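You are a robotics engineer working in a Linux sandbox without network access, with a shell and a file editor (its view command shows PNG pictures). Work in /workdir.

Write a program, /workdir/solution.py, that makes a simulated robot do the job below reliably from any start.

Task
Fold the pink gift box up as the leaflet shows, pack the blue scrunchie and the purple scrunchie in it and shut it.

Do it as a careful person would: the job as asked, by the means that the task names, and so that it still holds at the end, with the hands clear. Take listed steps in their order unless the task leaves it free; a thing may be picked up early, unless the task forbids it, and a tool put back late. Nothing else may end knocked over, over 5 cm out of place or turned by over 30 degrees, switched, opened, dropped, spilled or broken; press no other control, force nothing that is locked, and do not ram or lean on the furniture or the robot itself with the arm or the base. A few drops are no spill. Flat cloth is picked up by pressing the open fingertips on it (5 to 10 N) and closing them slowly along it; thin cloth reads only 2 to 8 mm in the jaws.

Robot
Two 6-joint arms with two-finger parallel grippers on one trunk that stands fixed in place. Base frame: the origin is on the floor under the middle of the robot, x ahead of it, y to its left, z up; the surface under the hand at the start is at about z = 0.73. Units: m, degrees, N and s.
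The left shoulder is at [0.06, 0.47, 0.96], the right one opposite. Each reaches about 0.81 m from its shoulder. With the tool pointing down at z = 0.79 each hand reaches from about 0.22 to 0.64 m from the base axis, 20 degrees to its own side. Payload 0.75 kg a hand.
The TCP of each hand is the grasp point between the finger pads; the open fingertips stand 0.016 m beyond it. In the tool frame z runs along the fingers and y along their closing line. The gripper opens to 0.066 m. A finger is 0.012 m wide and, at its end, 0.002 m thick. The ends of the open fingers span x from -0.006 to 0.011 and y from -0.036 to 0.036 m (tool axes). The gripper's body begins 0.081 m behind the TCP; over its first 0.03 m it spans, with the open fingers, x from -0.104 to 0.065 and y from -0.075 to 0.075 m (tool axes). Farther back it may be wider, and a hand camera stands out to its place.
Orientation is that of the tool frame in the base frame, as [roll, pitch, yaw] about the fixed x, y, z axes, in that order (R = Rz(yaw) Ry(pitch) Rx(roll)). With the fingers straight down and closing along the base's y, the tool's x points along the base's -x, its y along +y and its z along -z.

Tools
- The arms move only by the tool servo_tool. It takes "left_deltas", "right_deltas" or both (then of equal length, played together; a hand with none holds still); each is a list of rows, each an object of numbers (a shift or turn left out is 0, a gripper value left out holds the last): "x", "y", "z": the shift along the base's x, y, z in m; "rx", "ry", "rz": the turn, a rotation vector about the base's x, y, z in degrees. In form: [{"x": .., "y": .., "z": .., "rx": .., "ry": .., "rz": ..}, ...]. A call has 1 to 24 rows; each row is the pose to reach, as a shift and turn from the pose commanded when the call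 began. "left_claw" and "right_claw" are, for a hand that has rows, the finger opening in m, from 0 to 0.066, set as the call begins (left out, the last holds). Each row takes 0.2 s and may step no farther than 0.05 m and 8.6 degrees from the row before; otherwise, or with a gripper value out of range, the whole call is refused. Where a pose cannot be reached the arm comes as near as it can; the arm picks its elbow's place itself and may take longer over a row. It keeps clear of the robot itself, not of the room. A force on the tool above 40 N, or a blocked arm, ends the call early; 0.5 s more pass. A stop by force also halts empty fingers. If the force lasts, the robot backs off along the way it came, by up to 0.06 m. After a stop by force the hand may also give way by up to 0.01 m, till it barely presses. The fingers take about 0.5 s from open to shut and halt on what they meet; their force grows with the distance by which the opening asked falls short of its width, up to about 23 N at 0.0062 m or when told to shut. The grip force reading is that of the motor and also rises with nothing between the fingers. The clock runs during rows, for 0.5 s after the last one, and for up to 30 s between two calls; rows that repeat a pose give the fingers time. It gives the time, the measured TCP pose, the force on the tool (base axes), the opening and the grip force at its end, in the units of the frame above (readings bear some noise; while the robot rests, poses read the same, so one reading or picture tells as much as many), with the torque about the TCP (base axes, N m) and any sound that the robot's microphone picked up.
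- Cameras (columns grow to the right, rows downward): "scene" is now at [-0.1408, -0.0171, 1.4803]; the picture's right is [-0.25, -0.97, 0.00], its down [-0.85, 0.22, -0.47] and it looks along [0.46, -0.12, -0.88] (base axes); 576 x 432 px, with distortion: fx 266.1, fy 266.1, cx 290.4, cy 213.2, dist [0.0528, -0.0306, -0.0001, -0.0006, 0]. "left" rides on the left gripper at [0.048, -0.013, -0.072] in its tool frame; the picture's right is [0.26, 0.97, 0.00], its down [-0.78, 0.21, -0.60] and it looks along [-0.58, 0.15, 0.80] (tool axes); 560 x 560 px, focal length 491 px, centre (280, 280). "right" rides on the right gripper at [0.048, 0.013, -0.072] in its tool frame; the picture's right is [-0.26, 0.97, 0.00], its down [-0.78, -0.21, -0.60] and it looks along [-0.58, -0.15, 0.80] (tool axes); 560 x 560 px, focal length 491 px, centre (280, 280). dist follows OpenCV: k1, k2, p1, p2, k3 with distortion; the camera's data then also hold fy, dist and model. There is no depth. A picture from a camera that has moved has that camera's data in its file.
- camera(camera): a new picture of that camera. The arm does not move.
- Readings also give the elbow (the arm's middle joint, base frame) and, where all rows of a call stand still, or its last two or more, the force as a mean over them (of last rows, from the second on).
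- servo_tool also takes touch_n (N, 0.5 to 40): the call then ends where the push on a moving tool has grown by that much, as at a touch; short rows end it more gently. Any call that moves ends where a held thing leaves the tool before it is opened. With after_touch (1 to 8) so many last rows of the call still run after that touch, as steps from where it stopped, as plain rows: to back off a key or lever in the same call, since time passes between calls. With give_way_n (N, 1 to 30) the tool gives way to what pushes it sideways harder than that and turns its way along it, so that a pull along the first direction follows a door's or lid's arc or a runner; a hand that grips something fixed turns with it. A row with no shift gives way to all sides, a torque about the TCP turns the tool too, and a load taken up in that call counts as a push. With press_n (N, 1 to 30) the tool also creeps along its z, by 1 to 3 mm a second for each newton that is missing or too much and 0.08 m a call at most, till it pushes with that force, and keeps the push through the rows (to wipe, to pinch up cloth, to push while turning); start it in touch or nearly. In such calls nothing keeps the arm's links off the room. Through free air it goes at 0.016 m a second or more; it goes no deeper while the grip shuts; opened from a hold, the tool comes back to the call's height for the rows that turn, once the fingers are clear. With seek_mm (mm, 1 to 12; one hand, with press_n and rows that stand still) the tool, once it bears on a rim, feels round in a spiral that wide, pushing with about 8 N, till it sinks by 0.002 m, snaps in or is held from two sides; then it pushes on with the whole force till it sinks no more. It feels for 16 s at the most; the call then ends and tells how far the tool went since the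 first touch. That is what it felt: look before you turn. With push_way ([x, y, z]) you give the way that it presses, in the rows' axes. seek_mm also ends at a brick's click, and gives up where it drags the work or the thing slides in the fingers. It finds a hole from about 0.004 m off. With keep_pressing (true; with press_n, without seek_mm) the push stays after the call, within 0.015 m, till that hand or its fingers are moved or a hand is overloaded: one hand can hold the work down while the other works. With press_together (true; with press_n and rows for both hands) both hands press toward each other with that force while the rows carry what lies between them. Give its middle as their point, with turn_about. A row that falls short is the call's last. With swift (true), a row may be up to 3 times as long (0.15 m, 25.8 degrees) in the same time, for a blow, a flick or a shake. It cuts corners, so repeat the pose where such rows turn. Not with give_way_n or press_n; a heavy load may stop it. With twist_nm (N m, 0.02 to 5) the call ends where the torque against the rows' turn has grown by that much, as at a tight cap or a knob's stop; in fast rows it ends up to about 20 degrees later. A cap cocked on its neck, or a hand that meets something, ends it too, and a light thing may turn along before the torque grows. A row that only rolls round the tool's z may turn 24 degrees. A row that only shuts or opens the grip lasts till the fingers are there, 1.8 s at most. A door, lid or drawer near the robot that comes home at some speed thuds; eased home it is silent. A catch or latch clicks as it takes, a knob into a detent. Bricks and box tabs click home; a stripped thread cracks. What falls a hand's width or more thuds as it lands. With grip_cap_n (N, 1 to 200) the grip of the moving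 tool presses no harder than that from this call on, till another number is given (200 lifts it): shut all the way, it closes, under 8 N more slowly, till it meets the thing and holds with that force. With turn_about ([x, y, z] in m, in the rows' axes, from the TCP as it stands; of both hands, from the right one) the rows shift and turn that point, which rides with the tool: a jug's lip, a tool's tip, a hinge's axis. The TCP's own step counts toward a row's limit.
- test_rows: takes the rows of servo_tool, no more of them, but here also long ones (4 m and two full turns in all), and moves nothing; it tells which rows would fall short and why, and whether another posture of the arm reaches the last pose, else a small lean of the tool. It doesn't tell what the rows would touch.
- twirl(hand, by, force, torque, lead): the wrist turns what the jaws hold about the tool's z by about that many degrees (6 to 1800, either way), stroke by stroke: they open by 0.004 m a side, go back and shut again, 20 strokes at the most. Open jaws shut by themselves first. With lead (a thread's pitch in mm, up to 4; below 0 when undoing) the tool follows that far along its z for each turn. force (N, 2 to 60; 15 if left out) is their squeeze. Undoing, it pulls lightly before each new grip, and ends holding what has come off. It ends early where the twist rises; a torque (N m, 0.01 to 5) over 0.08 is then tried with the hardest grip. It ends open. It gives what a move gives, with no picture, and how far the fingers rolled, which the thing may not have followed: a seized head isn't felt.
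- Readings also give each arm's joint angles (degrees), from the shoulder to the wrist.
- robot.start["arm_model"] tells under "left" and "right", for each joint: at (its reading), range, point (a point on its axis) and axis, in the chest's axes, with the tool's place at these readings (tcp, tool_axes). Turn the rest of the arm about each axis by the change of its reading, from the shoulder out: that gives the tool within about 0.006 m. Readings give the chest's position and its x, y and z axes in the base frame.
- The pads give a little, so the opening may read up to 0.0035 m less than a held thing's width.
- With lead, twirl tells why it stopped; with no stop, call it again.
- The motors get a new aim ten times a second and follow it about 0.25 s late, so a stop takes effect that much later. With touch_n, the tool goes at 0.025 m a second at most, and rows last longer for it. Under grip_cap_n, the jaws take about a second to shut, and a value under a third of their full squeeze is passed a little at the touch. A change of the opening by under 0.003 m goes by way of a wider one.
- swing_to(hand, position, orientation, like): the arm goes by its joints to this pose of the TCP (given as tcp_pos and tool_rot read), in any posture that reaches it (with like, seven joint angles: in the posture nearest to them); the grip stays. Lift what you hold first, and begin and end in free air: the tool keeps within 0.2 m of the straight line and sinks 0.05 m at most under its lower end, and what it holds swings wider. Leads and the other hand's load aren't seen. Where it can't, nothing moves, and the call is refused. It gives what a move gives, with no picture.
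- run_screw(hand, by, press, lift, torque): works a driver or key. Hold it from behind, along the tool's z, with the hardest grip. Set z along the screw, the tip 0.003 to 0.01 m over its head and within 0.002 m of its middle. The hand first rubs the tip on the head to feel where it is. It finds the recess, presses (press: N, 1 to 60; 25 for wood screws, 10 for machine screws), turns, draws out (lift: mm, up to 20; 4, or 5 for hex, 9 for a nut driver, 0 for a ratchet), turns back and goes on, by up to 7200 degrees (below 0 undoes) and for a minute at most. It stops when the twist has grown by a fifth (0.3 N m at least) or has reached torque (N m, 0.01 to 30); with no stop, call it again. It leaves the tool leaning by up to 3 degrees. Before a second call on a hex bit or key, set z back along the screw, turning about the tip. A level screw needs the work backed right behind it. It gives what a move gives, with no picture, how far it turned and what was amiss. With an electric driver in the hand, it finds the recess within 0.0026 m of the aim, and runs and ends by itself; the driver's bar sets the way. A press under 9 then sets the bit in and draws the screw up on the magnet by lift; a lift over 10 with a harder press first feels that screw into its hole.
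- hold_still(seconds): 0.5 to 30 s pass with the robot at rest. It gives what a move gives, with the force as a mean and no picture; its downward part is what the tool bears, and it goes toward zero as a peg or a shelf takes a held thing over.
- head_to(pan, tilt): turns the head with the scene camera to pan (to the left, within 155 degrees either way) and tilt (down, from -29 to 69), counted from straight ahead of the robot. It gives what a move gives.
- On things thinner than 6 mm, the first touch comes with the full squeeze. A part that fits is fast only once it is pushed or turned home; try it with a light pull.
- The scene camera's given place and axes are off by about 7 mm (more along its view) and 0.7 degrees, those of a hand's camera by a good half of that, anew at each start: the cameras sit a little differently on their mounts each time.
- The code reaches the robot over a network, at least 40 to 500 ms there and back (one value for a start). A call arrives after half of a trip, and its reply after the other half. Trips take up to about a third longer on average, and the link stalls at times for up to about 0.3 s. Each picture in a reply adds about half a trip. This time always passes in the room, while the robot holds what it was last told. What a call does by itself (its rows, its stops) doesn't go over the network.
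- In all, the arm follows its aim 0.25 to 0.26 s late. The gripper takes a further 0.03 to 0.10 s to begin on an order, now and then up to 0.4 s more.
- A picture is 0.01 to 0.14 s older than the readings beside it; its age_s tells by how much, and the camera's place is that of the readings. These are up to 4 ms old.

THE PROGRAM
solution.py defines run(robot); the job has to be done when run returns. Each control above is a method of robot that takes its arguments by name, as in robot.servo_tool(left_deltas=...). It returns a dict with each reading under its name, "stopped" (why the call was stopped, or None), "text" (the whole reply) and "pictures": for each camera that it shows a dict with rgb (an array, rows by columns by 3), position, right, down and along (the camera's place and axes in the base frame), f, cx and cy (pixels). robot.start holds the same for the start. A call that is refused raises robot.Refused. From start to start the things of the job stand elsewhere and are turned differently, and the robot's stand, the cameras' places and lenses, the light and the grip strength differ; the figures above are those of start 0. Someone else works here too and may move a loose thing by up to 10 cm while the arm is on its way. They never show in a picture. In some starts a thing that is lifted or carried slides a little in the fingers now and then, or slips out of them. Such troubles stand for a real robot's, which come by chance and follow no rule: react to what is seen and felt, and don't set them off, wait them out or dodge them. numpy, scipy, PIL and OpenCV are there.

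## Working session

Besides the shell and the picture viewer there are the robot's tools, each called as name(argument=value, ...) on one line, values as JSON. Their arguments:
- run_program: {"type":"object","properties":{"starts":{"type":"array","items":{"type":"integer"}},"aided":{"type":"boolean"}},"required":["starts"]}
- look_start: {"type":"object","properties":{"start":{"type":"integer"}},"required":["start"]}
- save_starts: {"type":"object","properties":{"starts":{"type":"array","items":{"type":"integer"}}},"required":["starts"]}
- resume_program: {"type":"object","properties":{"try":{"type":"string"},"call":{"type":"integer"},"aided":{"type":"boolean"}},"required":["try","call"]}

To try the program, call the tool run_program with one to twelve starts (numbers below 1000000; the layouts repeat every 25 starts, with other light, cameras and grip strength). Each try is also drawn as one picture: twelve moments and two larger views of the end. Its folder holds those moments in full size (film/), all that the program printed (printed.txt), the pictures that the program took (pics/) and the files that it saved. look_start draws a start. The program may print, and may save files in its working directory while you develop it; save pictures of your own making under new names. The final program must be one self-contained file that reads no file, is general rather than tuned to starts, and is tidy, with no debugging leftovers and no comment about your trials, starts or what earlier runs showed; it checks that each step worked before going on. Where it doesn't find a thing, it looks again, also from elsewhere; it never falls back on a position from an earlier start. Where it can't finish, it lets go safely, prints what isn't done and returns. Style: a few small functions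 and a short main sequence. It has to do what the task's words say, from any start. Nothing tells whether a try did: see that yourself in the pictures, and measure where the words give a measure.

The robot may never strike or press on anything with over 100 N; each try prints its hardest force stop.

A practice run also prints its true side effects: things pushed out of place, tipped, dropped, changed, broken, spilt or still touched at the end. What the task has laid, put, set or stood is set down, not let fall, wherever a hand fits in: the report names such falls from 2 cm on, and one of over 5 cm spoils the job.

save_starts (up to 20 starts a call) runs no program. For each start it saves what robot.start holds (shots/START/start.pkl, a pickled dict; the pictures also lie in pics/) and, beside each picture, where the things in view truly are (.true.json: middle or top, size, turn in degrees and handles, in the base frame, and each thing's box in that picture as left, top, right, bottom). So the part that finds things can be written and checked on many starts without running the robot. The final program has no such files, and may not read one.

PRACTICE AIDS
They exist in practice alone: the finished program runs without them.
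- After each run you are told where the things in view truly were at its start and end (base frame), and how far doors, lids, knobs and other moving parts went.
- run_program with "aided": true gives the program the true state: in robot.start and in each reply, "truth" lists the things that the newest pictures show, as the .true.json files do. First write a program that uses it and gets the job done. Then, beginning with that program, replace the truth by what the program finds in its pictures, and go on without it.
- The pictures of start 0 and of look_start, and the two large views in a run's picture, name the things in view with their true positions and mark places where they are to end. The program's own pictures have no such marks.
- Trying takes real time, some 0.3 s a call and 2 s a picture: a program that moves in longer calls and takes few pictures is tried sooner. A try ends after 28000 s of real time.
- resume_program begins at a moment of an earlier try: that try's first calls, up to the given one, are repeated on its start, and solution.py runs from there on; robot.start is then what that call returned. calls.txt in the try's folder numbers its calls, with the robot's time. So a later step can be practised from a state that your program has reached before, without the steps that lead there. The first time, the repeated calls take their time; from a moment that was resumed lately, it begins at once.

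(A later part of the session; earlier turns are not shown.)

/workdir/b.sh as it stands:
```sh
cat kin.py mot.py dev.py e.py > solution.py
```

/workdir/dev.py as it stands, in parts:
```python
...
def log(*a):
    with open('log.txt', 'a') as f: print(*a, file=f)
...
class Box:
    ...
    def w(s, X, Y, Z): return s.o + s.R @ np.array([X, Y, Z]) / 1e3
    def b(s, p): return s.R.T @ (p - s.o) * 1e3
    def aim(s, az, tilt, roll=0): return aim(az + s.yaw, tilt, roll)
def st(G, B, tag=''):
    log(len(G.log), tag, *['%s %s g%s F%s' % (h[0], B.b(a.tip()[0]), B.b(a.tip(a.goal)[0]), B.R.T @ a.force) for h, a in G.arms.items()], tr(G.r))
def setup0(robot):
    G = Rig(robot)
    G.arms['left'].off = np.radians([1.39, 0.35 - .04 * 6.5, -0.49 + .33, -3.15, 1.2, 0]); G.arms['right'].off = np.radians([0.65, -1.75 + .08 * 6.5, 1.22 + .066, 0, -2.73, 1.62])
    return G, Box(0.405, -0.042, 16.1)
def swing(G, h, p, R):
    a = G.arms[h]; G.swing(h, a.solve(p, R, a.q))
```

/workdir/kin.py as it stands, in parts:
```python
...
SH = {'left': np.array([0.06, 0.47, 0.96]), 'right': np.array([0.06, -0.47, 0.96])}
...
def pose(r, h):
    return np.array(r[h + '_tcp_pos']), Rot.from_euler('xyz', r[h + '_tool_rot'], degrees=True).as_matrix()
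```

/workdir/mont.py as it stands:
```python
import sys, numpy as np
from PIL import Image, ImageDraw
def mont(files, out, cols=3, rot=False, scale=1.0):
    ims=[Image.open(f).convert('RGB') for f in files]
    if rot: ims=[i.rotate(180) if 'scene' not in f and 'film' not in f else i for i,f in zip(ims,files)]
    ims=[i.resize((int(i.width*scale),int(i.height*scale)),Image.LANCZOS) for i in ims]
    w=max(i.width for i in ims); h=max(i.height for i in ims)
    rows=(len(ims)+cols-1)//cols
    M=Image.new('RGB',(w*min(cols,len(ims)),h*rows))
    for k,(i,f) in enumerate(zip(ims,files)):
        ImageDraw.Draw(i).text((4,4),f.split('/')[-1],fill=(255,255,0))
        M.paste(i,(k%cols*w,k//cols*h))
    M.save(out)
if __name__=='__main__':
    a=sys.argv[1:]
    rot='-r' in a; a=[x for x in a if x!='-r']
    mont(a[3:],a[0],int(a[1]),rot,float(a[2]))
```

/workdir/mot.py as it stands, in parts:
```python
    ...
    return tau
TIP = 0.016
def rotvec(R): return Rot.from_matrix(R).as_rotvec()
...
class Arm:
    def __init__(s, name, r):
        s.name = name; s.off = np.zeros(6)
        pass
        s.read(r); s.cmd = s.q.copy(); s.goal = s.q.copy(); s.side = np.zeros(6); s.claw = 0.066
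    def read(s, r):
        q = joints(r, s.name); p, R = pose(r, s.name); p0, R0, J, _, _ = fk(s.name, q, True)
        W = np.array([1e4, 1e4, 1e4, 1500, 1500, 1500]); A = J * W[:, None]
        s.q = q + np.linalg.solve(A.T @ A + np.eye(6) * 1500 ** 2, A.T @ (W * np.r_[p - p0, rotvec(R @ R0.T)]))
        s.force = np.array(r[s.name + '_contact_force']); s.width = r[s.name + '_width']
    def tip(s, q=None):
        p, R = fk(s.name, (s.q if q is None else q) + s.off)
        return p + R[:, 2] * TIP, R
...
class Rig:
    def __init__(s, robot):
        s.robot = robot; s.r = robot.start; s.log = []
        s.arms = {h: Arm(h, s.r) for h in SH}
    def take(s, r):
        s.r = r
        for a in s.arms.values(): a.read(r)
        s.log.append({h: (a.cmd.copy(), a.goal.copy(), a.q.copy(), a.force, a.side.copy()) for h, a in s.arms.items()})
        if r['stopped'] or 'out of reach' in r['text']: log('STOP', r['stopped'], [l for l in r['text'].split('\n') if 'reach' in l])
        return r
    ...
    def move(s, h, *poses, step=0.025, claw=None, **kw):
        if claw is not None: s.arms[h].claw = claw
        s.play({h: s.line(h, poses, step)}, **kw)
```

View /workdir/tmp/a.png

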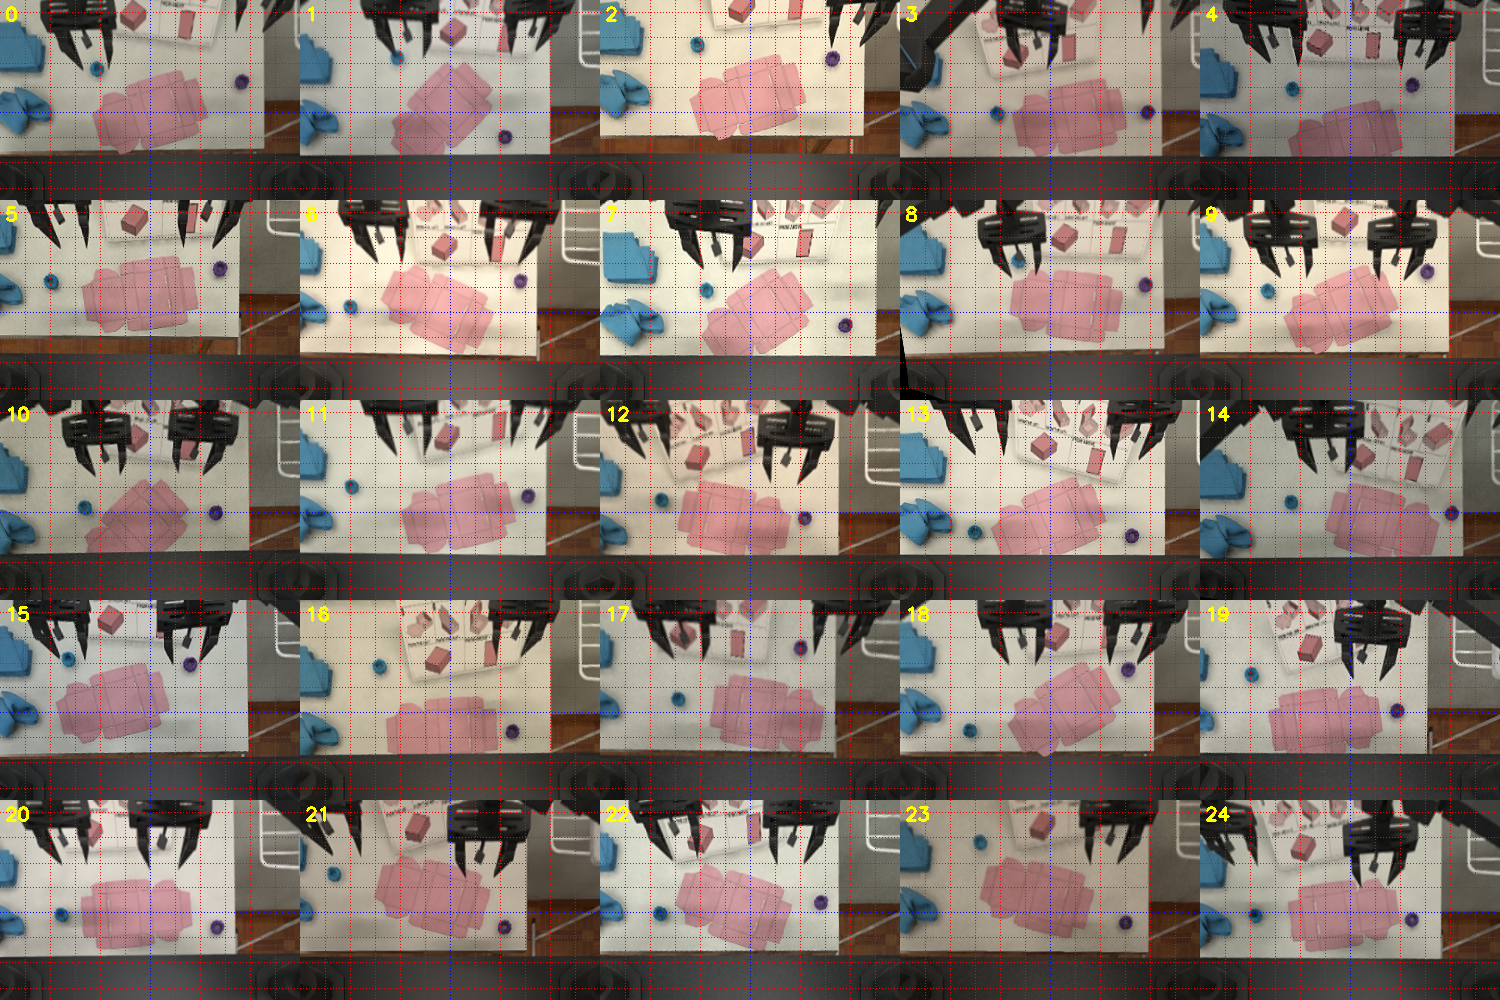

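```bash
cd /workdir; cat >> dev.py <<'EOF'
def hand(B, lx, ly, caz):
    """fingers lean toward (lx, ly) degrees; tool x (camera side) toward azimuth caz, box frame"""
    z = np.array([np.tan(np.radians(lx)), np.tan(np.radians(ly)), -1]); z /= np.linalg.norm(z)
    y = np.array([np.sin(np.radians(caz)), -np.cos(np.radians(caz)), 0]); y -= z * (y @ z); y /= np.linalg.norm(y)
    return B.R @ np.c_[np.cross(y, z), y, z]
def at(B, P, R, off=(0, 0, 0)): return B.w(*P) - R @ np.array(off) / 1e3, R
EOF
cat > v.sh <<'EOF'
D=$(ls -d runs/* | tail -1); cat $D/log.txt; rm -f tmp/a.png; python3 mont.py tmp/a.png ${1:-4} ${2:-0.7} -r $(ls $D/pics/*.png | grep -v /000_)
EOF
cat > e.py <<'EOF'
def run(robot):
    G, B = setup0(robot)
    R = hand(B, 8, 20, -90); log(R); o = (5, -33, 0) if (B.R.T @ R)[0, 1] > 0 else (5, 33, 0); log(o)
    Y = -35
    swing(G, 'left', B.w(30, 45, 50), B.aim(-85, 35, 0)); swing(G, 'right', *at(B, (-148, Y, 50), R, o))
    robot.camera(camera='left'); robot.camera(camera='right')
    G.move('left', (B.w(30, 45, 15), None), claw=0); G.move('right', at(B, (-148, Y, 15), R, o)); st(G, B)
    robot.camera(camera='scene')
    for z in (10, 6, 3, 0, -3, -6, -9):
        G.move('left', (B.w(30, 45, z), None)); st(G, B, 'hold')
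    for z in (10, 6, 3, 0, -2):
        G.move('right', at(B, (-148, Y, z), R, o)); st(G, B, 'down')
    robot.camera(camera='left'); robot.camera(camera='right')
    for X in (-144, -140, -136, -133, -130):
        G.move('right', at(B, (X, Y, -2), R, o)); st(G, B, 'push')
    robot.camera(camera='right')
    for th in (5, 10, 20, 30, 45, 60, 75, 90):
        t = np.radians(th); G.move('right', at(B, (-86.5 - 42 * np.cos(t), Y, 42 * np.sin(t)), R, o)); st(G, B, 'arc %d' % th)
        if th in (20, 60): robot.camera(camera='right')
    robot.camera(camera='scene')
    G.move('right', at(B, (-140, Y, 45), R, o)); st(G, B, 'back'); G.take(robot.hold_still(seconds=5)); st(G, B, 'wait')
    robot.camera(camera='scene'); robot.camera(camera='right')
EOF
sh b.sh
```

```text
(no output)
```

run_program(starts=[0], aided=true)

```text
start 0: the program ran to its end; ended at 36 s after 42 calls; force stops 1, the hardest at 44 N; side effects: order box is still touched; picture: runs/007_start0/film.png
truly, at the start (base frame, m): pink gift box middle [0.405, -0.042, 0.731], turned 16.0 degrees; blue scrunchie middle [0.563, 0.213, 0.739], turned -127.0 degrees; pink gift box inside top [0.404, -0.041, 0.733], turned 16.0 degrees; purple scrunchie middle [0.506, -0.358, 0.739], turned -65.0 degrees; pink gift box lid middle [0.357, 0.123, 0.731], turned to -0.0 degrees (shut 90.0, open 0.0); pink gift box lid flap middle [0.336, 0.199, 0.731], turned to 0.0 degrees (shut 90.0, open 0.0); pink gift box left lid wing middle [0.26, 0.098, 0.731], turned to 0.0 degrees (shut 90.0, open 0.0); pink gift box back wall middle [0.38, 0.043, 0.731], turned to -0.0 degrees (shut 90.0, open 0.0); pink gift box inner wall middle [0.445, -0.181, 0.731], turned to -0.0 degrees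 (shut 90.0, open 0.0); pink gift box right lid wing middle [0.453, 0.154, 0.731], turned to 0.0 degrees (shut 90.0, open 0.0); pink gift box wall top middle [0.437, -0.154, 0.731], turned to -0.0 degrees (shut 90.0, open 0.0); pink gift box left back ear middle [0.274, 0.012, 0.731], turned to 0.0 degrees (shut 90.0, open 0.0); pink gift box left front ear middle [0.323, -0.159, 0.731], turned to -0.0 degrees (shut 90.0, open 0.0); pink gift box front wall middle [0.429, -0.128, 0.731], turned to -0.0 degrees (shut 90.0, open 0.0); pink gift box right back ear middle [0.487, 0.073, 0.731], turned to 0.0 degrees (shut 90.0, open 0.0); pink gift box left side middle [0.298, -0.073, 0.731], turned to -0.0 degrees (shut 90.0, open 0.0)
truly, at the end (base frame, m): pink gift box middle [0.41, -0.049, 0.731], turned 16.0 degrees; pink gift box inside top [0.409, -0.047, 0.733], turned 16.0 degrees; purple scrunchie middle [0.506, -0.358, 0.739], turned -65.0 degrees; pink gift box back wall middle [0.386, 0.037, 0.732], turned to 0.1 degrees (shut 90.0, open 0.0); pink gift box left side middle [0.303, -0.079, 0.732], turned to 0.0 degrees (shut 90.0, open 0.0); pink gift box left front ear middle [0.328, -0.165, 0.732], turned to -0.0 degrees (shut 90.0, open 0.0); pink gift box right side middle [0.517, -0.018, 0.732], turned to 0.1 degrees (shut 90.0, open 0.0); pink gift box lid middle [0.363, 0.117, 0.732], turned to -0.1 degrees (shut 90.0, open 0.0); pink gift box left back ear middle [0.279, 0.006, 0.732], turned to 0.0 degrees (shut 90.0, open 0.0); pink gift box right lid wing middle [0.459, 0.147, 0.732], turned to -0.0 degrees (shut 90.0, open 0.0); pink gift box front wall middle [0.434, -0.134, 0.732], turned to -0.0 degrees (shut 90.0, open 0.0); pink gift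 box right front ear middle [0.541, -0.105, 0.732], turned to -0.0 degrees (shut 90.0, open 0.0); pink gift box left lid wing middle [0.266, 0.093, 0.732], turned to -0.0 degrees (shut 90.0, open 0.0); pink gift box inner wall middle [0.449, -0.187, 0.732], turned to 0.0 degrees (shut 90.0, open 0.0); pink gift box lid flap middle [0.342, 0.193, 0.732], turned to 0.0 degrees (shut 90.0, open 0.0); leaflet middle [0.777, -0.047, 0.863], turned -99.0 degrees
truly, parts that move: pink gift box lid turns from 90 (shut) to 0 (open) degrees: -0 at the start, -0.1 to -0 on the way, -0.1 at the end; pink gift box lid flap turns from 90 (shut) to 0 (open) degrees: 0 at the start, 0 to 0 on the way, 0 at the end; pink gift box left lid wing turns from 90 (shut) to 0 (open) degrees: 0 at the start, 0 to 0 on the way, -0 at the end; pink gift box back wall turns from 90 (shut) to 0 (open) degrees: -0 at the start, -0 to 0.1 on the way, 0.1 at the end; pink gift box inner wall turns from 90 (shut) to 0 (open) degrees: -0 at the start, -0 to -0 on the way, 0 at the end; pink gift box right lid wing turns from 90 (shut) to 0 (open) degrees: 0 at the start, 0 to 0 on the way, -0 at the end; pink gift box wall top turns from 90 (shut) to 0 (open) degrees: -0 at the start, -0 to -0 on the way, 0 at the end; pink gift box left back ear turns from 90 (shut) to 0 (open) degrees: 0 at the start, 0 to 0 on the way, 0 at the end
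```

```bash
cd /workdir; sh v.sh
```

```text
[[ 0.3 -1.   0. ]
 [-0.9 -0.2  0.4]
 [-0.3 -0.1 -0.9]]
(5, 33, 0)
4  l [31.7 45.5 13.7] g[30. 45. 15.] F[-4.   6.9  5.3] r [-116.1  -32.7   20.5] g[-115.3  -31.8   20.8] F[2.5 1.6 3.8] box [0.405, -0.042, 0.731] 16.0 t0 
5 hold l [31.9 45.9  8.6] g[30. 45. 10.] F[-3.9  8.8  5.3] r [-116.3  -32.7   20.1] g[-115.3  -31.8   20.8] F[2.1 1.2 3.6] box [0.405, -0.042, 0.731] 16.0 t0 
6 hold l [31.9 45.7  5.1] g[30. 45.  6.] F[-3.8  8.5  6. ] r [-116.5  -32.8   19.7] g[-115.3  -31.8   20.8] F[3.  1.  3.9] box [0.405, -0.042, 0.731] 16.0 t0 
7 hold l [32.5 44.3  5.5] g[30. 45.  3.] F[-2.5  7.2  6.2] r [-116.8  -32.9   19.5] g[-115.3  -31.8   20.8] F[1.2 0.7 3. ] box [0.406, -0.043, 0.731] 16.0 t0 
8 hold l [32.8 43.7  5.4] g[30. 45.  0.] F[-4.   8.1  7.7] r [-116.9  -33.1   19.3] g[-115.3  -31.8   20.8] F[1.5 0.5 3.5] box [0.406, -0.044, 0.731] 16.0 t0 
9 hold l [33.4 41.7  5.3] g[30. 45. -3.] F[-5.  10.  11.7] r [-117.1  -33.1   19.1] g[-115.3  -31.8   20.8] F[2.1 0.7 4.5] box [0.407, -0.045, 0.731] 16.0 t0 
10 hold l [33.7 40.7  5. ] g[30. 45. -6.] F[-4.6 11.5 14.2] r [-117.2  -33.2   18.9] g[-115.3  -31.8   20.8] F[0.9 0.9 2.2] box [0.408, -0.046, 0.731] 16.0 t0 
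11 hold l [34.7 39.1  5. ] g[30. 45. -9.] F[-4.8  9.3 15.5] r [-117.3  -33.3   18.8] g[-115.3  -31.8   20.8] F[0.9 0.5 3. ] box [0.409, -0.048, 0.731] 16.0 t0 
12 down l [34.9 38.9  5. ] g[30. 45. -9.] F[-4.6  8.7 15. ] r [-116.5  -33.    14.7] g[-115.3  -31.8   15.8] F[ 1.  -0.7  3.1] box [0.409, -0.048, 0.731] 16.0 t0 
13 down l [35.  38.7  4.9] g[30. 45. -9.] F[-3.   8.4 15.1] r [-117.3  -33.4   12. ] g[-115.3  -31.8   11.8] F[-6.2 -6.3  9.1] box [0.41, -0.048, 0.731] 16.0 t0 
14 down l [35.2 38.6  4.9] g[30. 45. -9.] F[-4.6  7.9 14.1] r [-117.4  -32.6   12.1] g[-115.3  -31.8    8.8] F[ -7.5 -10.5  16.4] box [0.41, -0.048, 0.731] 16.0 t0 
15 down l [35.4 38.4  4.9] g[30. 45. -9.] F[-2.9  7.2 13.9] r [-117.3  -32.4   12. ] g[-115.3  -31.8    5.8] F[-13.8 -16.   25.8] box [0.41, -0.048, 0.731] 16.0 t0 
STOP stopped in row 1 (right hand): the force on the tool passed its limit at 44 N (the readings are from after the stop); the commanded pose is now the measured one []
16 down l [35.1 38.2  5.2] g[30. 45. -9.] F[-1.   2.7  5. ] r [-117.3  -32.2   12. ] g[-115.3  -31.8    3.8] F[ 0.5 -0.7  3.3] box [0.41, -0.048, 0.731] 16.0 t0 
17 push l [35.1 38.1  5.4] g[30. 45. -9.] F[-0.8  1.4  2.7] r [-114.3  -33.6   13.1] g[-111.3  -31.8    3.8] F[-8.4 -3.5  1.7] box [0.41, -0.049, 0.731] 16.0 t0 
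18 push l [35.1 38.1  5.5] g[30. 45. -9.] F[-1.   1.   0.8] r [-109.1  -33.5   15. ] g[-107.3  -31.8    3.8] F[-6.8 -4.5  3.4] box [0.41, -0.049, 0.731] 16.0 t0 
19 push l [35.2 37.8  5.4] g[30. 45. -9.] F[-1.5  2.   0.9] r [-105.2  -33.2   15.4] g[-103.3  -31.8    3.8] F[-7.7 -4.2  2.8] box [0.41, -0.049, 0.732] 16.0 t0 
20 push l [35.2 37.8  5.4] g[30. 45. -9.] F[-0.5  0.2  0.7] r [-102.2  -33.3   15.4] g[-100.3  -31.8    3.8] F[-7.9 -4.5  1.9] box [0.41, -0.049, 0.732] 16.0 t0 
21 push l [35.2 37.8  5.4] g[30. 45. -9.] F[-0.6  0.8  0.2] r [-99.6 -33.7  14.9] g[-97.3 -31.8   3.8] F[-8.3 -3.6  2.8] box [0.41, -0.049, 0.732] 16.0 t0 
22 arc 5 l [35.2 37.8  5.4] g[30. 45. -9.] F[-1.   0.9 -0.1] r [-97.3 -32.7  21.5] g[-95.6 -31.8   9.4] F[-2.2 -1.  -5.9] box [0.41, -0.049, 0.732] 16.0 t0 
23 arc 10 l [35.2 37.8  5.4] g[30. 45. -9.] F[ 0.4 -0.1  1.9] r [-95.1 -32.7  27.3] g[-95.1 -31.8  13.1] F[ 0.5 -0.1 -5.6] box [0.41, -0.049, 0.732] 16.0 t0 
24 arc 20 l [35.2 37.8  5.4] g[30. 45. -9.] F[-0.8 -0.1  0.3] r [-94.6 -33.   33.2] g[-93.3 -31.8  20.1] F[-3.  -1.4 -6.3] box [0.41, -0.049, 0.732] 16.0 t0 
25 arc 30 l [35.1 37.8  5.4] g[30. 45. -9.] F[-0.5  1.   0.1] r [-92.  -33.1  39.5] g[-90.2 -31.8  26.8] F[-1.7 -0.2 -5.4] box [0.41, -0.049, 0.732] 16.0 t0 
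26 arc 45 l [35.1 37.8  5.4] g[30. 45. -9.] F[-0.3 -0.6  0.4] r [-85.4 -32.5  48.8] g[-83.5 -31.8  35.5] F[-2.5 -1.1 -5.6] box [0.41, -0.049, 0.732] 16.0 t0 
27 arc 60 l [35.1 37.8  5.4] g[30. 45. -9.] F[-0.7  1.6  1.5] r [-76.9 -33.4  54.9] g[-74.8 -31.8  42.1] F[-2.8 -1.2 -6. ] box [0.41, -0.049, 0.732] 16.0 t0 
28 arc 75 l [35.1 37.8  5.4] g[30. 45. -9.] F[-0.   0.6  0.2] r [-67.6 -33.3  57.6] g[-64.7 -31.8  46.3] F[-9.3 -5.1  2.1] box [0.41, -0.049, 0.732] 16.0 t0 
29 arc 90 l [35.1 37.8  5.4] g[30. 45. -9.] F[-0.6  0.2 -0.4] r [-56.7 -32.7  59.4] g[-53.8 -31.8  47.8] F[-7.8 -4.9  1.1] box [0.41, -0.049, 0.732] 16.0 t0 
30 back l [35.1 37.8  5.4] g[30. 45. -9.] F[-0.3 -0.5  1.3] r [-108.9  -31.3   63.3] g[-107.3  -31.8   50.8] F[ 9.2  5.3 -3.7] box [0.41, -0.049, 0.732] 16.0 t0 
31 wait l [35.1 37.8  5.5] g[30. 45. -9.] F[-0.2  0.7  0.3] r [-110.3  -31.7   63.5] g[-107.3  -31.8   50.8] F[ 6.2  4.1 -4.3] box [0.41, -0.049, 0.731] 16.0 t0 
```

View /workdir/tmp/a.png

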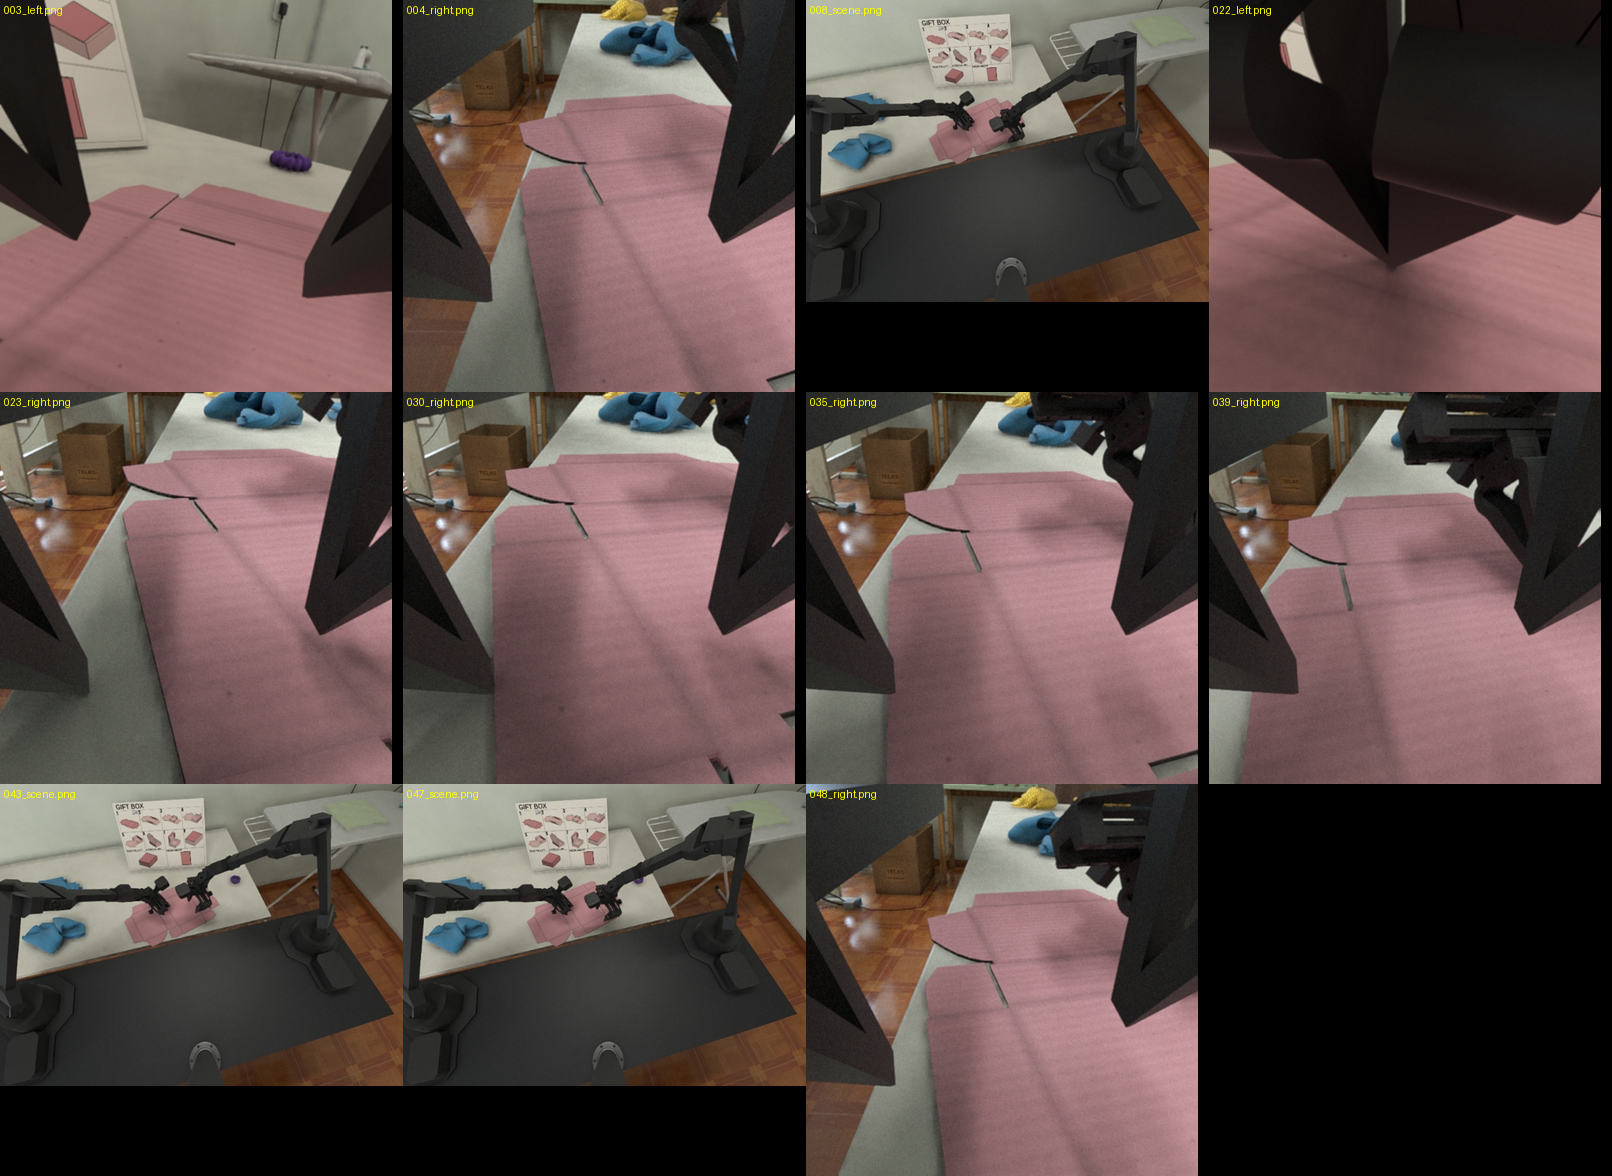

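```bash
cd /workdir; python3 - <<'EOF'
s=open('mot.py').read()
s=s.replace("        if r['stopped'] or","""        if r['stopped'] and 'now the measured' in r['stopped']:
            for a in s.arms.values(): a.cmd = a.q.copy(); a.goal = a.q.copy(); a.side = np.zeros(6)
        if r['stopped'] or""")
open('mot.py','w').write(s)
EOF
cat > e.py <<'EOF'
def run(robot):
    G, B = setup0(robot); out = []
    def snap(h): out.append((h, robot.camera(camera=h)['pictures'][h], {k: v for k, v in G.r.items() if k not in ('pictures', 'truth')}))
    swing(G, 'left', np.array([0.40, 0.06, 0.86]), aim(-88, 50, 0))
    swing(G, 'right', np.array([0.40, -0.08, 0.82]), aim(90, 0, 0))
    for roll in (0, 45, 90, 135):
        G.move('right', (np.array([0.40, -0.08, 0.82]), aim(90 - roll, 0, 0))); snap('left')
    G.move('right', (np.array([0.40, -0.08, 0.82]), aim(0, 0, 0)), claw=0.0); snap('left')
    G.move('right', (np.array([0.40, -0.25, 0.85]), aim(0, 0, 0)), claw=0.066); G.move('left', (np.array([0.40, 0.25, 0.80]), aim(-20, 0, 0)))
    for w in (0.066, 0.045, 0.025, 0.008):
        for h in SH: G.move(h, (G.arms[h].tip(G.arms[h].goal)[0], None), claw=w); G.take(robot.hold_still(seconds=1)); snap(h)
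    pickle.dump(out, open('out.pkl', 'wb'))
EOF
sh b.sh
```

```text
(no output)
```

run_program(starts=[0])

```text
start 0: the program ran to its end; ended at 44 s after 38 calls; force stops 0; side effects: none; picture: runs/008_start0/film.png
truly, at the start (base frame, m): pink gift box middle [0.405, -0.042, 0.731], turned 16.0 degrees; blue scrunchie middle [0.563, 0.213, 0.739], turned -127.0 degrees; pink gift box inside top [0.404, -0.041, 0.733], turned 16.0 degrees; purple scrunchie middle [0.506, -0.358, 0.739], turned -65.0 degrees; pink gift box lid middle [0.357, 0.123, 0.731], turned to -0.0 degrees (shut 90.0, open 0.0); pink gift box lid flap middle [0.336, 0.199, 0.731], turned to 0.0 degrees (shut 90.0, open 0.0); pink gift box left lid wing middle [0.26, 0.098, 0.731], turned to 0.0 degrees (shut 90.0, open 0.0); pink gift box back wall middle [0.38, 0.043, 0.731], turned to -0.0 degrees (shut 90.0, open 0.0); pink gift box inner wall middle [0.445, -0.181, 0.731], turned to -0.0 degrees (shut 90.0, open 0.0); pink gift box right lid wing middle [0.453, 0.154, 0.731], turned to 0.0 degrees (shut 90.0, open 0.0); pink gift box wall top middle [0.437, -0.154, 0.731], turned to -0.0 degrees (shut 90.0, open 0.0); pink gift box left back ear middle [0.274, 0.012, 0.731], turned to 0.0 degrees (shut 90.0, open 0.0); pink gift box left front ear middle [0.323, -0.159, 0.731], turned to -0.0 degrees (shut 90.0, open 0.0); pink gift box front wall middle [0.429, -0.128, 0.731], turned to -0.0 degrees (shut 90.0, open 0.0); pink gift box right back ear middle [0.487, 0.073, 0.731], turned to 0.0 degrees (shut 90.0, open 0.0); pink gift box left side middle [0.298, -0.073, 0.731], turned to -0.0 degrees (shut 90.0, open 0.0)
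truly, at the end (base frame, m): pink gift box middle [0.405, -0.042, 0.731], turned 16.0 degrees; blue scrunchie middle [0.563, 0.213, 0.739], turned -127.0 degrees; pink gift box inside top [0.404, -0.041, 0.733], turned 16.0 degrees; purple scrunchie middle [0.506, -0.358, 0.739], turned -65.0 degrees; pink gift box lid flap middle [0.336, 0.199, 0.731], turned to 0.0 degrees (shut 90.0, open 0.0); pink gift box right lid wing middle [0.453, 0.154, 0.731], turned to 0.0 degrees (shut 90.0, open 0.0); pink gift box lid middle [0.357, 0.123, 0.731], turned to -0.0 degrees (shut 90.0, open 0.0); pink gift box inner wall middle [0.445, -0.181, 0.731], turned to -0.0 degrees (shut 90.0, open 0.0); pink gift box wall top middle [0.437, -0.154, 0.731], turned to -0.0 degrees (shut 90.0, open 0.0); pink gift box left front ear middle [0.323, -0.159, 0.731], turned to -0.0 degrees (shut 90.0, open 0.0); pink gift box front wall middle [0.429, -0.128, 0.731], turned to -0.0 degrees (shut 90.0, open 0.0); pink gift box right back ear middle [0.487, 0.073, 0.731], turned to 0.0 degrees (shut 90.0, open 0.0); pink gift box back wall middle [0.38, 0.043, 0.731], turned to -0.0 degrees (shut 90.0, open 0.0); pink gift box left lid wing middle [0.26, 0.098, 0.731], turned to 0.0 degrees (shut 90.0, open 0.0); pink gift box left side middle [0.298, -0.073, 0.731], turned to -0.0 degrees (shut 90.0, open 0.0); pink gift box right front ear middle [0.536, -0.098, 0.731], turned to -0.0 degrees (shut 90.0, open 0.0)
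truly, parts that move: pink gift box lid turns from 90 (shut) to 0 (open) degrees: -0 at the start, -0 to -0 on the way, -0 at the end; pink gift box lid flap turns from 90 (shut) to 0 (open) degrees: 0 at the start, 0 to 0 on the way, 0 at the end; pink gift box left lid wing turns from 90 (shut) to 0 (open) degrees: 0 at the start, 0 to 0 on the way, 0 at the end; pink gift box back wall turns from 90 (shut) to 0 (open) degrees: -0 at the start, -0 to -0 on the way, -0 at the end; pink gift box inner wall turns from 90 (shut) to 0 (open) degrees: -0 at the start, -0 to -0 on the way, -0 at the end; pink gift box right lid wing turns from 90 (shut) to 0 (open) degrees: 0 at the start, 0 to 0 on the way, 0 at the end; pink gift box wall top turns from 90 (shut) to 0 (open) degrees: -0 at the start, -0 to -0 on the way, -0 at the end; pink gift box left back ear turns from 90 (shut) to 0 (open) degrees: 0 at the start, 0 to 0 on the way, 0 at the end
```

```bash
cd /workdir; D=$(ls -d runs/* | tail -1); python3 - <<EOF
import pickle,numpy as np,cv2
o=pickle.load(open('$D/out.pkl','rb'))
g=lambda im:(255*(im[::-1,::-1]/255.)**.55).astype(np.uint8)
ims=[g(o[k][1]['rgb']) for k in (0,1,2,4,6,10)]
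cv2.imwrite('tmp/a.png',np.vstack([np.hstack(ims[:3]),np.hstack(ims[3:])])[...,::-1]); print([(x[0],x[2][x[0]+'_width']) for x in o])
EOF
```

```text
[('left', 0.066), ('left', 0.066), ('left', 0.066), ('left', 0.066), ('left', 0.066), ('left', 0.066), ('right', 0.0657), ('left', 0.045), ('right', 0.0447), ('left', 0.025), ('right', 0.0247), ('left', 0.008), ('right', 0.0074)]
```

View /workdir/tmp/a.png

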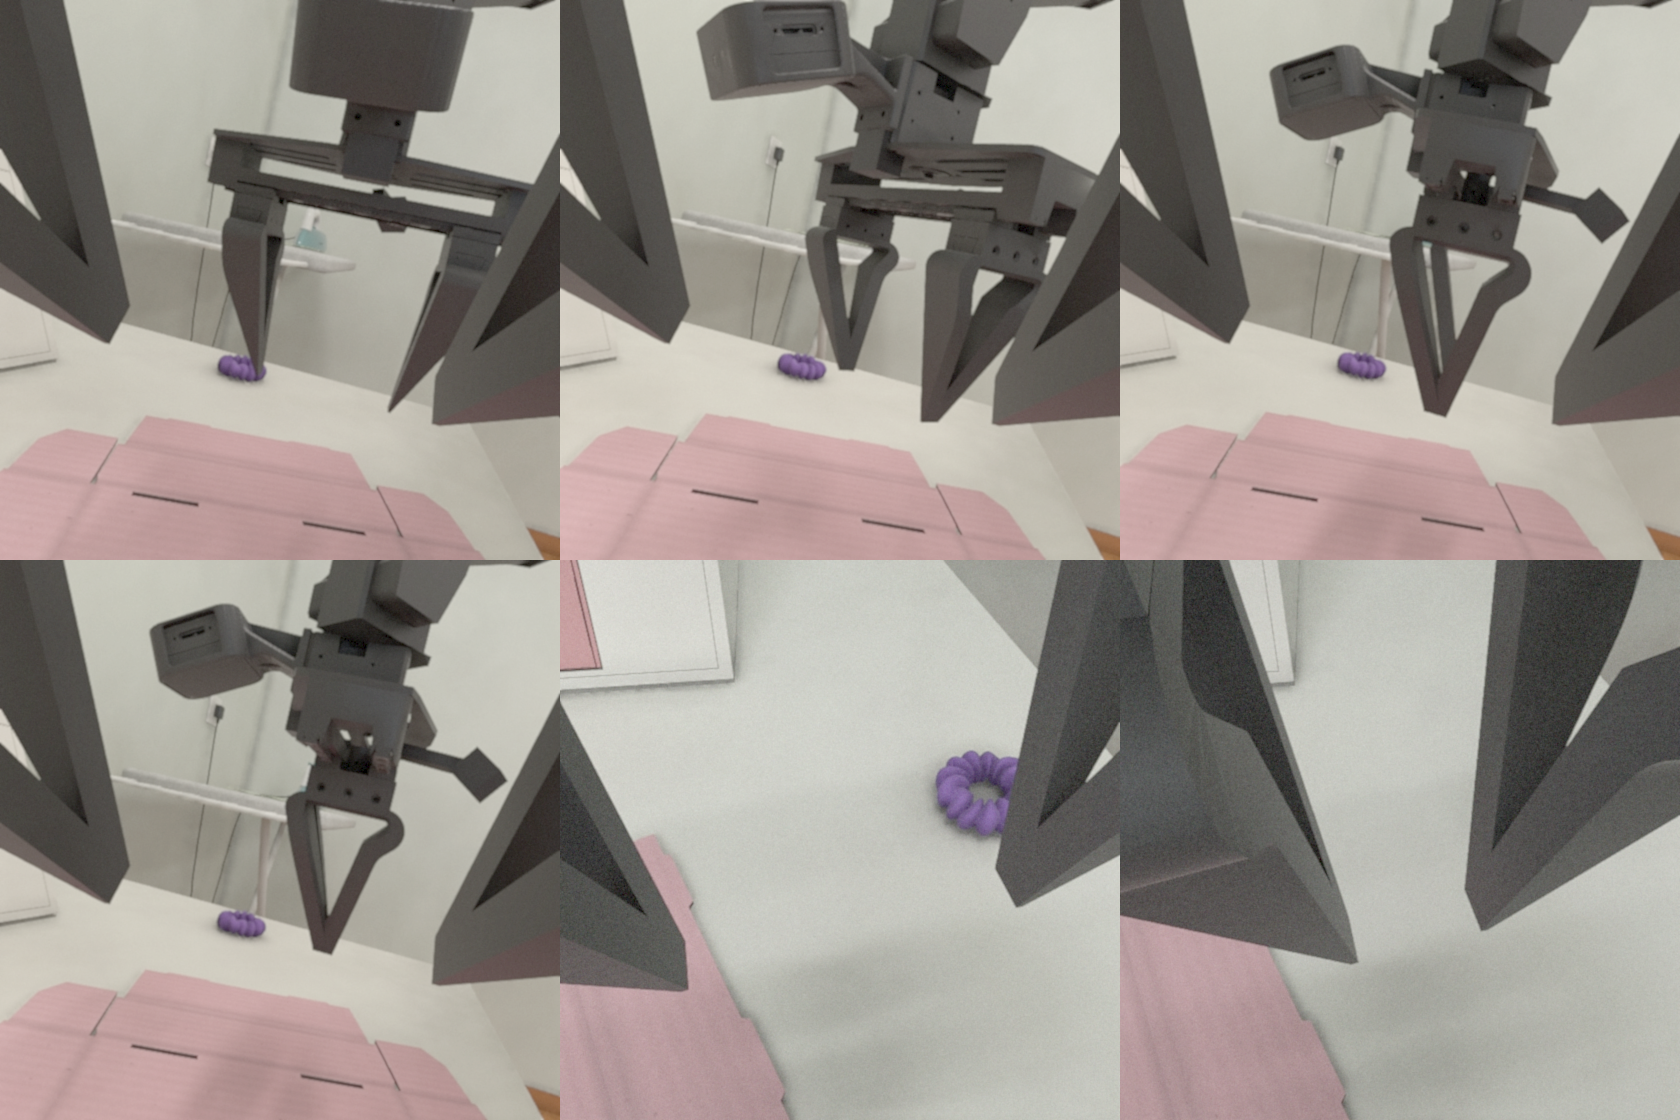

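```bash
cd /workdir; cat > tips.py <<'EOF'
from flat import *
def corners(c,h):
    im=c['rgb'] if h=='right' else c['rgb'][:,::-1]
    g=cv2.GaussianBlur(im.astype(np.float32).max(-1),(0,0),.8); out=[]
    m=(g<max(50,np.percentile(g,15)*1.0+28)).astype(np.uint8); m=cv2.morphologyEx(m,cv2.MORPH_OPEN,np.ones((3,3)))
    n,lab=cv2.connectedComponents(m)
    for seed,dirs in (((545,200),((-1,-1),(-1,.25))),((60,400),((.3,-1),(1,-.25)))):
        v,u=np.nonzero(lab==lab[seed[1],seed[0]])
        if lab[seed[1],seed[0]]==0: return None
        for d in dirs:
            k=np.argmax(u*d[0]+v*d[1]); out.append((u[k] if h=='right' else 559-u[k],v[k]))
    return np.array(out,float)
def rays(c,p,R,uv):
    D=np.c_[(uv-280)/c['f'],np.ones(len(uv))]@np.array([c['right'],c['down'],c['along']]); return R.T@(c['position']-p),D@R
if __name__=='__main__':
  for h in SH:
    U=[]
    for i in range(25):
        s=pickle.load(open(f'shots/{i}/start.pkl','rb')); c=s['pictures'][h]; uv=corners(c,h)
        if uv is not None: U.append(uv)
    U=np.array(U); med=np.median(U,0); ok=(np.abs(U-med).max((1,2))<60); U=U[ok]; print(h,len(U),U.mean(0).ravel(),U.std(0).ravel())
    o,D=rays(c,*pose(s,h),U.mean(0)); sg=1 if h=='right' else -1
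    for k in(0,1):
        f=lambda x:np.r_[np.cross(x*[1,sg,1]-o,D[k]),np.cross(x*[1,-sg,1]-o,D[k+2])]
        r=least_squares(f,[0,.033,.016]); print('  ',r.x*1e3,r.fun*1e3)
    print(o*1e3)
  out=pickle.load(open('runs/008_start0/out.pkl','rb'))
  for h,c,r in out[5:9]: print(h,r[h+'_width'],corners(c,h).ravel())
EOF
python3 tips.py
```

```text
left 18 [121.39 142.17 120.11 188.56 443.89 222.5  423.17 259.11] [17.12 13.3  16.21 11.77 14.67  9.07 15.56 12.71]
   [ 7.02 33.83 18.92] [-0.01  0.12  0.02 -0.02 -0.12  0.05]
   [-2.51 33.24 18.28] [-0.    0.06  0.01 -0.01 -0.05  0.02]
[ 48.68 -13.41 -72.43]
right 16 [444.25 138.44 446.19 185.94 111.25 216.62 134.62 254.25] [10.78 13.43 10.03 12.31 21.21 17.34 13.71 14.28]
   [ 8.62 34.31 19.64] [-0.05 -0.39  0.07 -0.08  0.37  0.15]
   [-2.23 34.4  21.1 ] [-0.05 -0.42  0.07 -0.1   0.4   0.15]
[ 49.05  12.92 -71.01]
left 0.066 [126. 137. 123. 182. 450. 217. 364. 344.]
right 0.0657 [432. 131. 435. 178. 103. 214. 183. 312.]
left 0.045 [181. 151. 175. 194. 404. 206. 387. 242.]
right 0.0447 [376. 145. 382. 190. 151. 202. 168. 239.]
```

```bash
cd /workdir; sed -i 's/^TIP = 0.016/TIP = 0.019/; s/s.force = np.array(r\[s.name + ._contact_force.\]);/s.force = np.array(r[s.name + "_contact_force"]); s.moment = np.array(r[s.name + "_moment"]);/; s/a.force, a.side.copy())/np.r_[a.force, a.moment], a.side.copy())/' mot.py
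cat >> dev.py <<'EOF'
def touch(G, B, h, P, R, o, lag=1.2, z0=8, tag='touch'):
    a = G.arms[h]; G.move(h, at(B, (P[0], P[1], z0 + 4), R, o)); G.move(h, at(B, (P[0], P[1], z0), R, o), step=0.002)
    zs = [B.b(a.tip()[0] + a.tip()[1] @ np.array(o) / 1e3)[2]]; z = z0
    for k in range(14):
        z -= 1.5; G.move(h, at(B, (P[0], P[1], z), R, o)); zs.append(B.b(a.tip()[0] + a.tip()[1] @ np.array(o) / 1e3)[2]); log('  ', tag, z, round(zs[-1], 1), a.force)
        if len(zs) > 2 and zs[-3] - zs[-1] < 3 - lag * 1.5: break
    return z, zs[-1]
def wp(G, B, h, o): a = G.arms[h]; return B.b(a.tip()[0] + a.tip()[1] @ np.array(o) / 1e3)
def rebox(G, B):
    T = {t['name']: t for t in G.r['truth']}; b = T['pink gift box']; B.__init__(b['centre'][0], b['centre'][1], b['yaw'])
EOF
cat > e.py <<'EOF'
def run(robot):
    G, B = setup0(robot)
    R = hand(B, 8, 20, -90); o = (7.5, 34, 0); Y = -35
    RL = hand(B, 0, -25, 90); oL = (7.5, 0, 0)
    swing(G, 'left', *at(B, (25, 45, 50), RL, oL)); swing(G, 'right', *at(B, (-148, Y, 50), R, o))
    robot.camera(camera='scene')
    z, zc = touch(G, B, 'left', (25, 45), RL, oL); robot.camera(camera='left')
    G.move('left', at(B, (25, 45, z - 6), RL, oL)); st(G, B, 'hold'); robot.camera(camera='left'); rebox(G, B)
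    z, zc = touch(G, B, 'right', (-146, Y), R, o); robot.camera(camera='right')
    z = zc - 1
    for X in (-143, -140, -137, -134, -131):
        G.move('right', at(B, (X, Y, z), R, o)); st(G, B, 'push %s' % wp(G, B, 'right', o))
    robot.camera(camera='right')
    for th in (5, 10, 15, 20, 30, 45, 60, 75, 90):
        t = np.radians(th); G.move('right', at(B, (-86.5 - 43 * np.cos(t), Y, zc + 43 * np.sin(t)), R, o)); st(G, B, 'arc %d %s' % (th, wp(G, B, 'right', o)))
        if th in (20, 60): robot.camera(camera='right')
    robot.camera(camera='scene')
    G.move('right', at(B, (-140, Y, 45), R, o)); st(G, B, 'back'); G.take(robot.hold_still(seconds=5)); st(G, B, 'wait')
    robot.camera(camera='right')
    pickle.dump(G.log, open('log.pkl', 'wb'))
EOF
sh b.sh
```

```text
(no output)
```

run_program(starts=[0], aided=true)

```text
start 0: the program ran to its end; ended at 36 s after 41 calls; force stops 0; side effects: order box is still touched; picture: runs/009_start0/film.png
truly, at the start (base frame, m): pink gift box middle [0.405, -0.042, 0.731], turned 16.0 degrees; blue scrunchie middle [0.563, 0.213, 0.739], turned -127.0 degrees; pink gift box inside top [0.404, -0.041, 0.733], turned 16.0 degrees; purple scrunchie middle [0.506, -0.358, 0.739], turned -65.0 degrees; pink gift box lid middle [0.357, 0.123, 0.731], turned to -0.0 degrees (shut 90.0, open 0.0); pink gift box lid flap middle [0.336, 0.199, 0.731], turned to 0.0 degrees (shut 90.0, open 0.0); pink gift box left lid wing middle [0.26, 0.098, 0.731], turned to 0.0 degrees (shut 90.0, open 0.0); pink gift box back wall middle [0.38, 0.043, 0.731], turned to -0.0 degrees (shut 90.0, open 0.0); pink gift box inner wall middle [0.445, -0.181, 0.731], turned to -0.0 degrees (shut 90.0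, open 0.0); pink gift box right lid wing middle [0.453, 0.154, 0.731], turned to 0.0 degrees (shut 90.0, open 0.0); pink gift box wall top middle [0.437, -0.154, 0.731], turned to -0.0 degrees (shut 90.0, open 0.0); pink gift box left back ear middle [0.274, 0.012, 0.731], turned to 0.0 degrees (shut 90.0, open 0.0); pink gift box left front ear middle [0.323, -0.159, 0.731], turned to -0.0 degrees (shut 90.0, open 0.0); pink gift box front wall middle [0.429, -0.128, 0.731], turned to -0.0 degrees (shut 90.0, open 0.0); pink gift box right back ear middle [0.487, 0.073, 0.731], turned to 0.0 degrees (shut 90.0, open 0.0); pink gift box left side middle [0.298, -0.073, 0.731], turned to -0.0 degrees (shut 90.0, open 0.0)
truly, at the end (base frame, m): pink gift box middle [0.409, -0.044, 0.731], turned 18.0 degrees; blue scrunchie middle [0.563, 0.213, 0.739], turned -127.0 degrees; pink gift box inside top [0.408, -0.043, 0.733], turned 18.0 degrees; purple scrunchie middle [0.506, -0.358, 0.739], turned -65.0 degrees; pink gift box back wall middle [0.382, 0.04, 0.731], turned to 0.0 degrees (shut 90.0, open 0.0); pink gift box left side middle [0.303, -0.078, 0.732], turned to 0.2 degrees (shut 90.0, open 0.0); pink gift box right back ear middle [0.488, 0.073, 0.732], turned to 0.0 degrees (shut 90.0, open 0.0); pink gift box right side middle [0.515, -0.011, 0.731], turned to 0.0 degrees (shut 90.0, open 0.0); pink gift box lid middle [0.356, 0.12, 0.732], turned to -0.0 degrees (shut 90.0, open 0.0); pink gift box left back ear middle [0.276, 0.006, 0.732], turned to 0.0 degrees (shut 90.0, open 0.0); pink gift box front wall middle [0.436, -0.129, 0.732], turned to -0.0 degrees (shut 90.0, open 0.0); pink gift box right lid wing middle [0.451, 0.153, 0.732],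 turned to 0.0 degrees (shut 90.0, open 0.0); pink gift box wall top middle [0.444, -0.156, 0.732], turned to -0.0 degrees (shut 90.0, open 0.0); pink gift box right front ear middle [0.542, -0.096, 0.732], turned to -0.0 degrees (shut 90.0, open 0.0); pink gift box inner wall middle [0.452, -0.182, 0.732], turned to -0.0 degrees (shut 90.0, open 0.0); pink gift box left lid wing middle [0.26, 0.092, 0.732], turned to -0.0 degrees (shut 90.0, open 0.0)
truly, parts that move: pink gift box lid turns from 90 (shut) to 0 (open) degrees: -0 at the start, -0 to -0 on the way, -0 at the end; pink gift box lid flap turns from 90 (shut) to 0 (open) degrees: 0 at the start, 0 to 0 on the way, 0 at the end; pink gift box left lid wing turns from 90 (shut) to 0 (open) degrees: 0 at the start, 0 to 0 on the way, -0 at the end; pink gift box back wall turns from 90 (shut) to 0 (open) degrees: -0 at the start, -0 to -0 on the way, 0 at the end; pink gift box inner wall turns from 90 (shut) to 0 (open) degrees: -0 at the start, -0 to -0 on the way, -0 at the end; pink gift box right lid wing turns from 90 (shut) to 0 (open) degrees: 0 at the start, 0 to 0 on the way, 0 at the end; pink gift box wall top turns from 90 (shut) to 0 (open) degrees: -0 at the start, -0 to -0 on the way, -0 at the end; pink gift box left back ear turns from 90 (shut) to 0 (open) degrees: 0 at the start, 0 to 0 on the way, 0 at the end
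```

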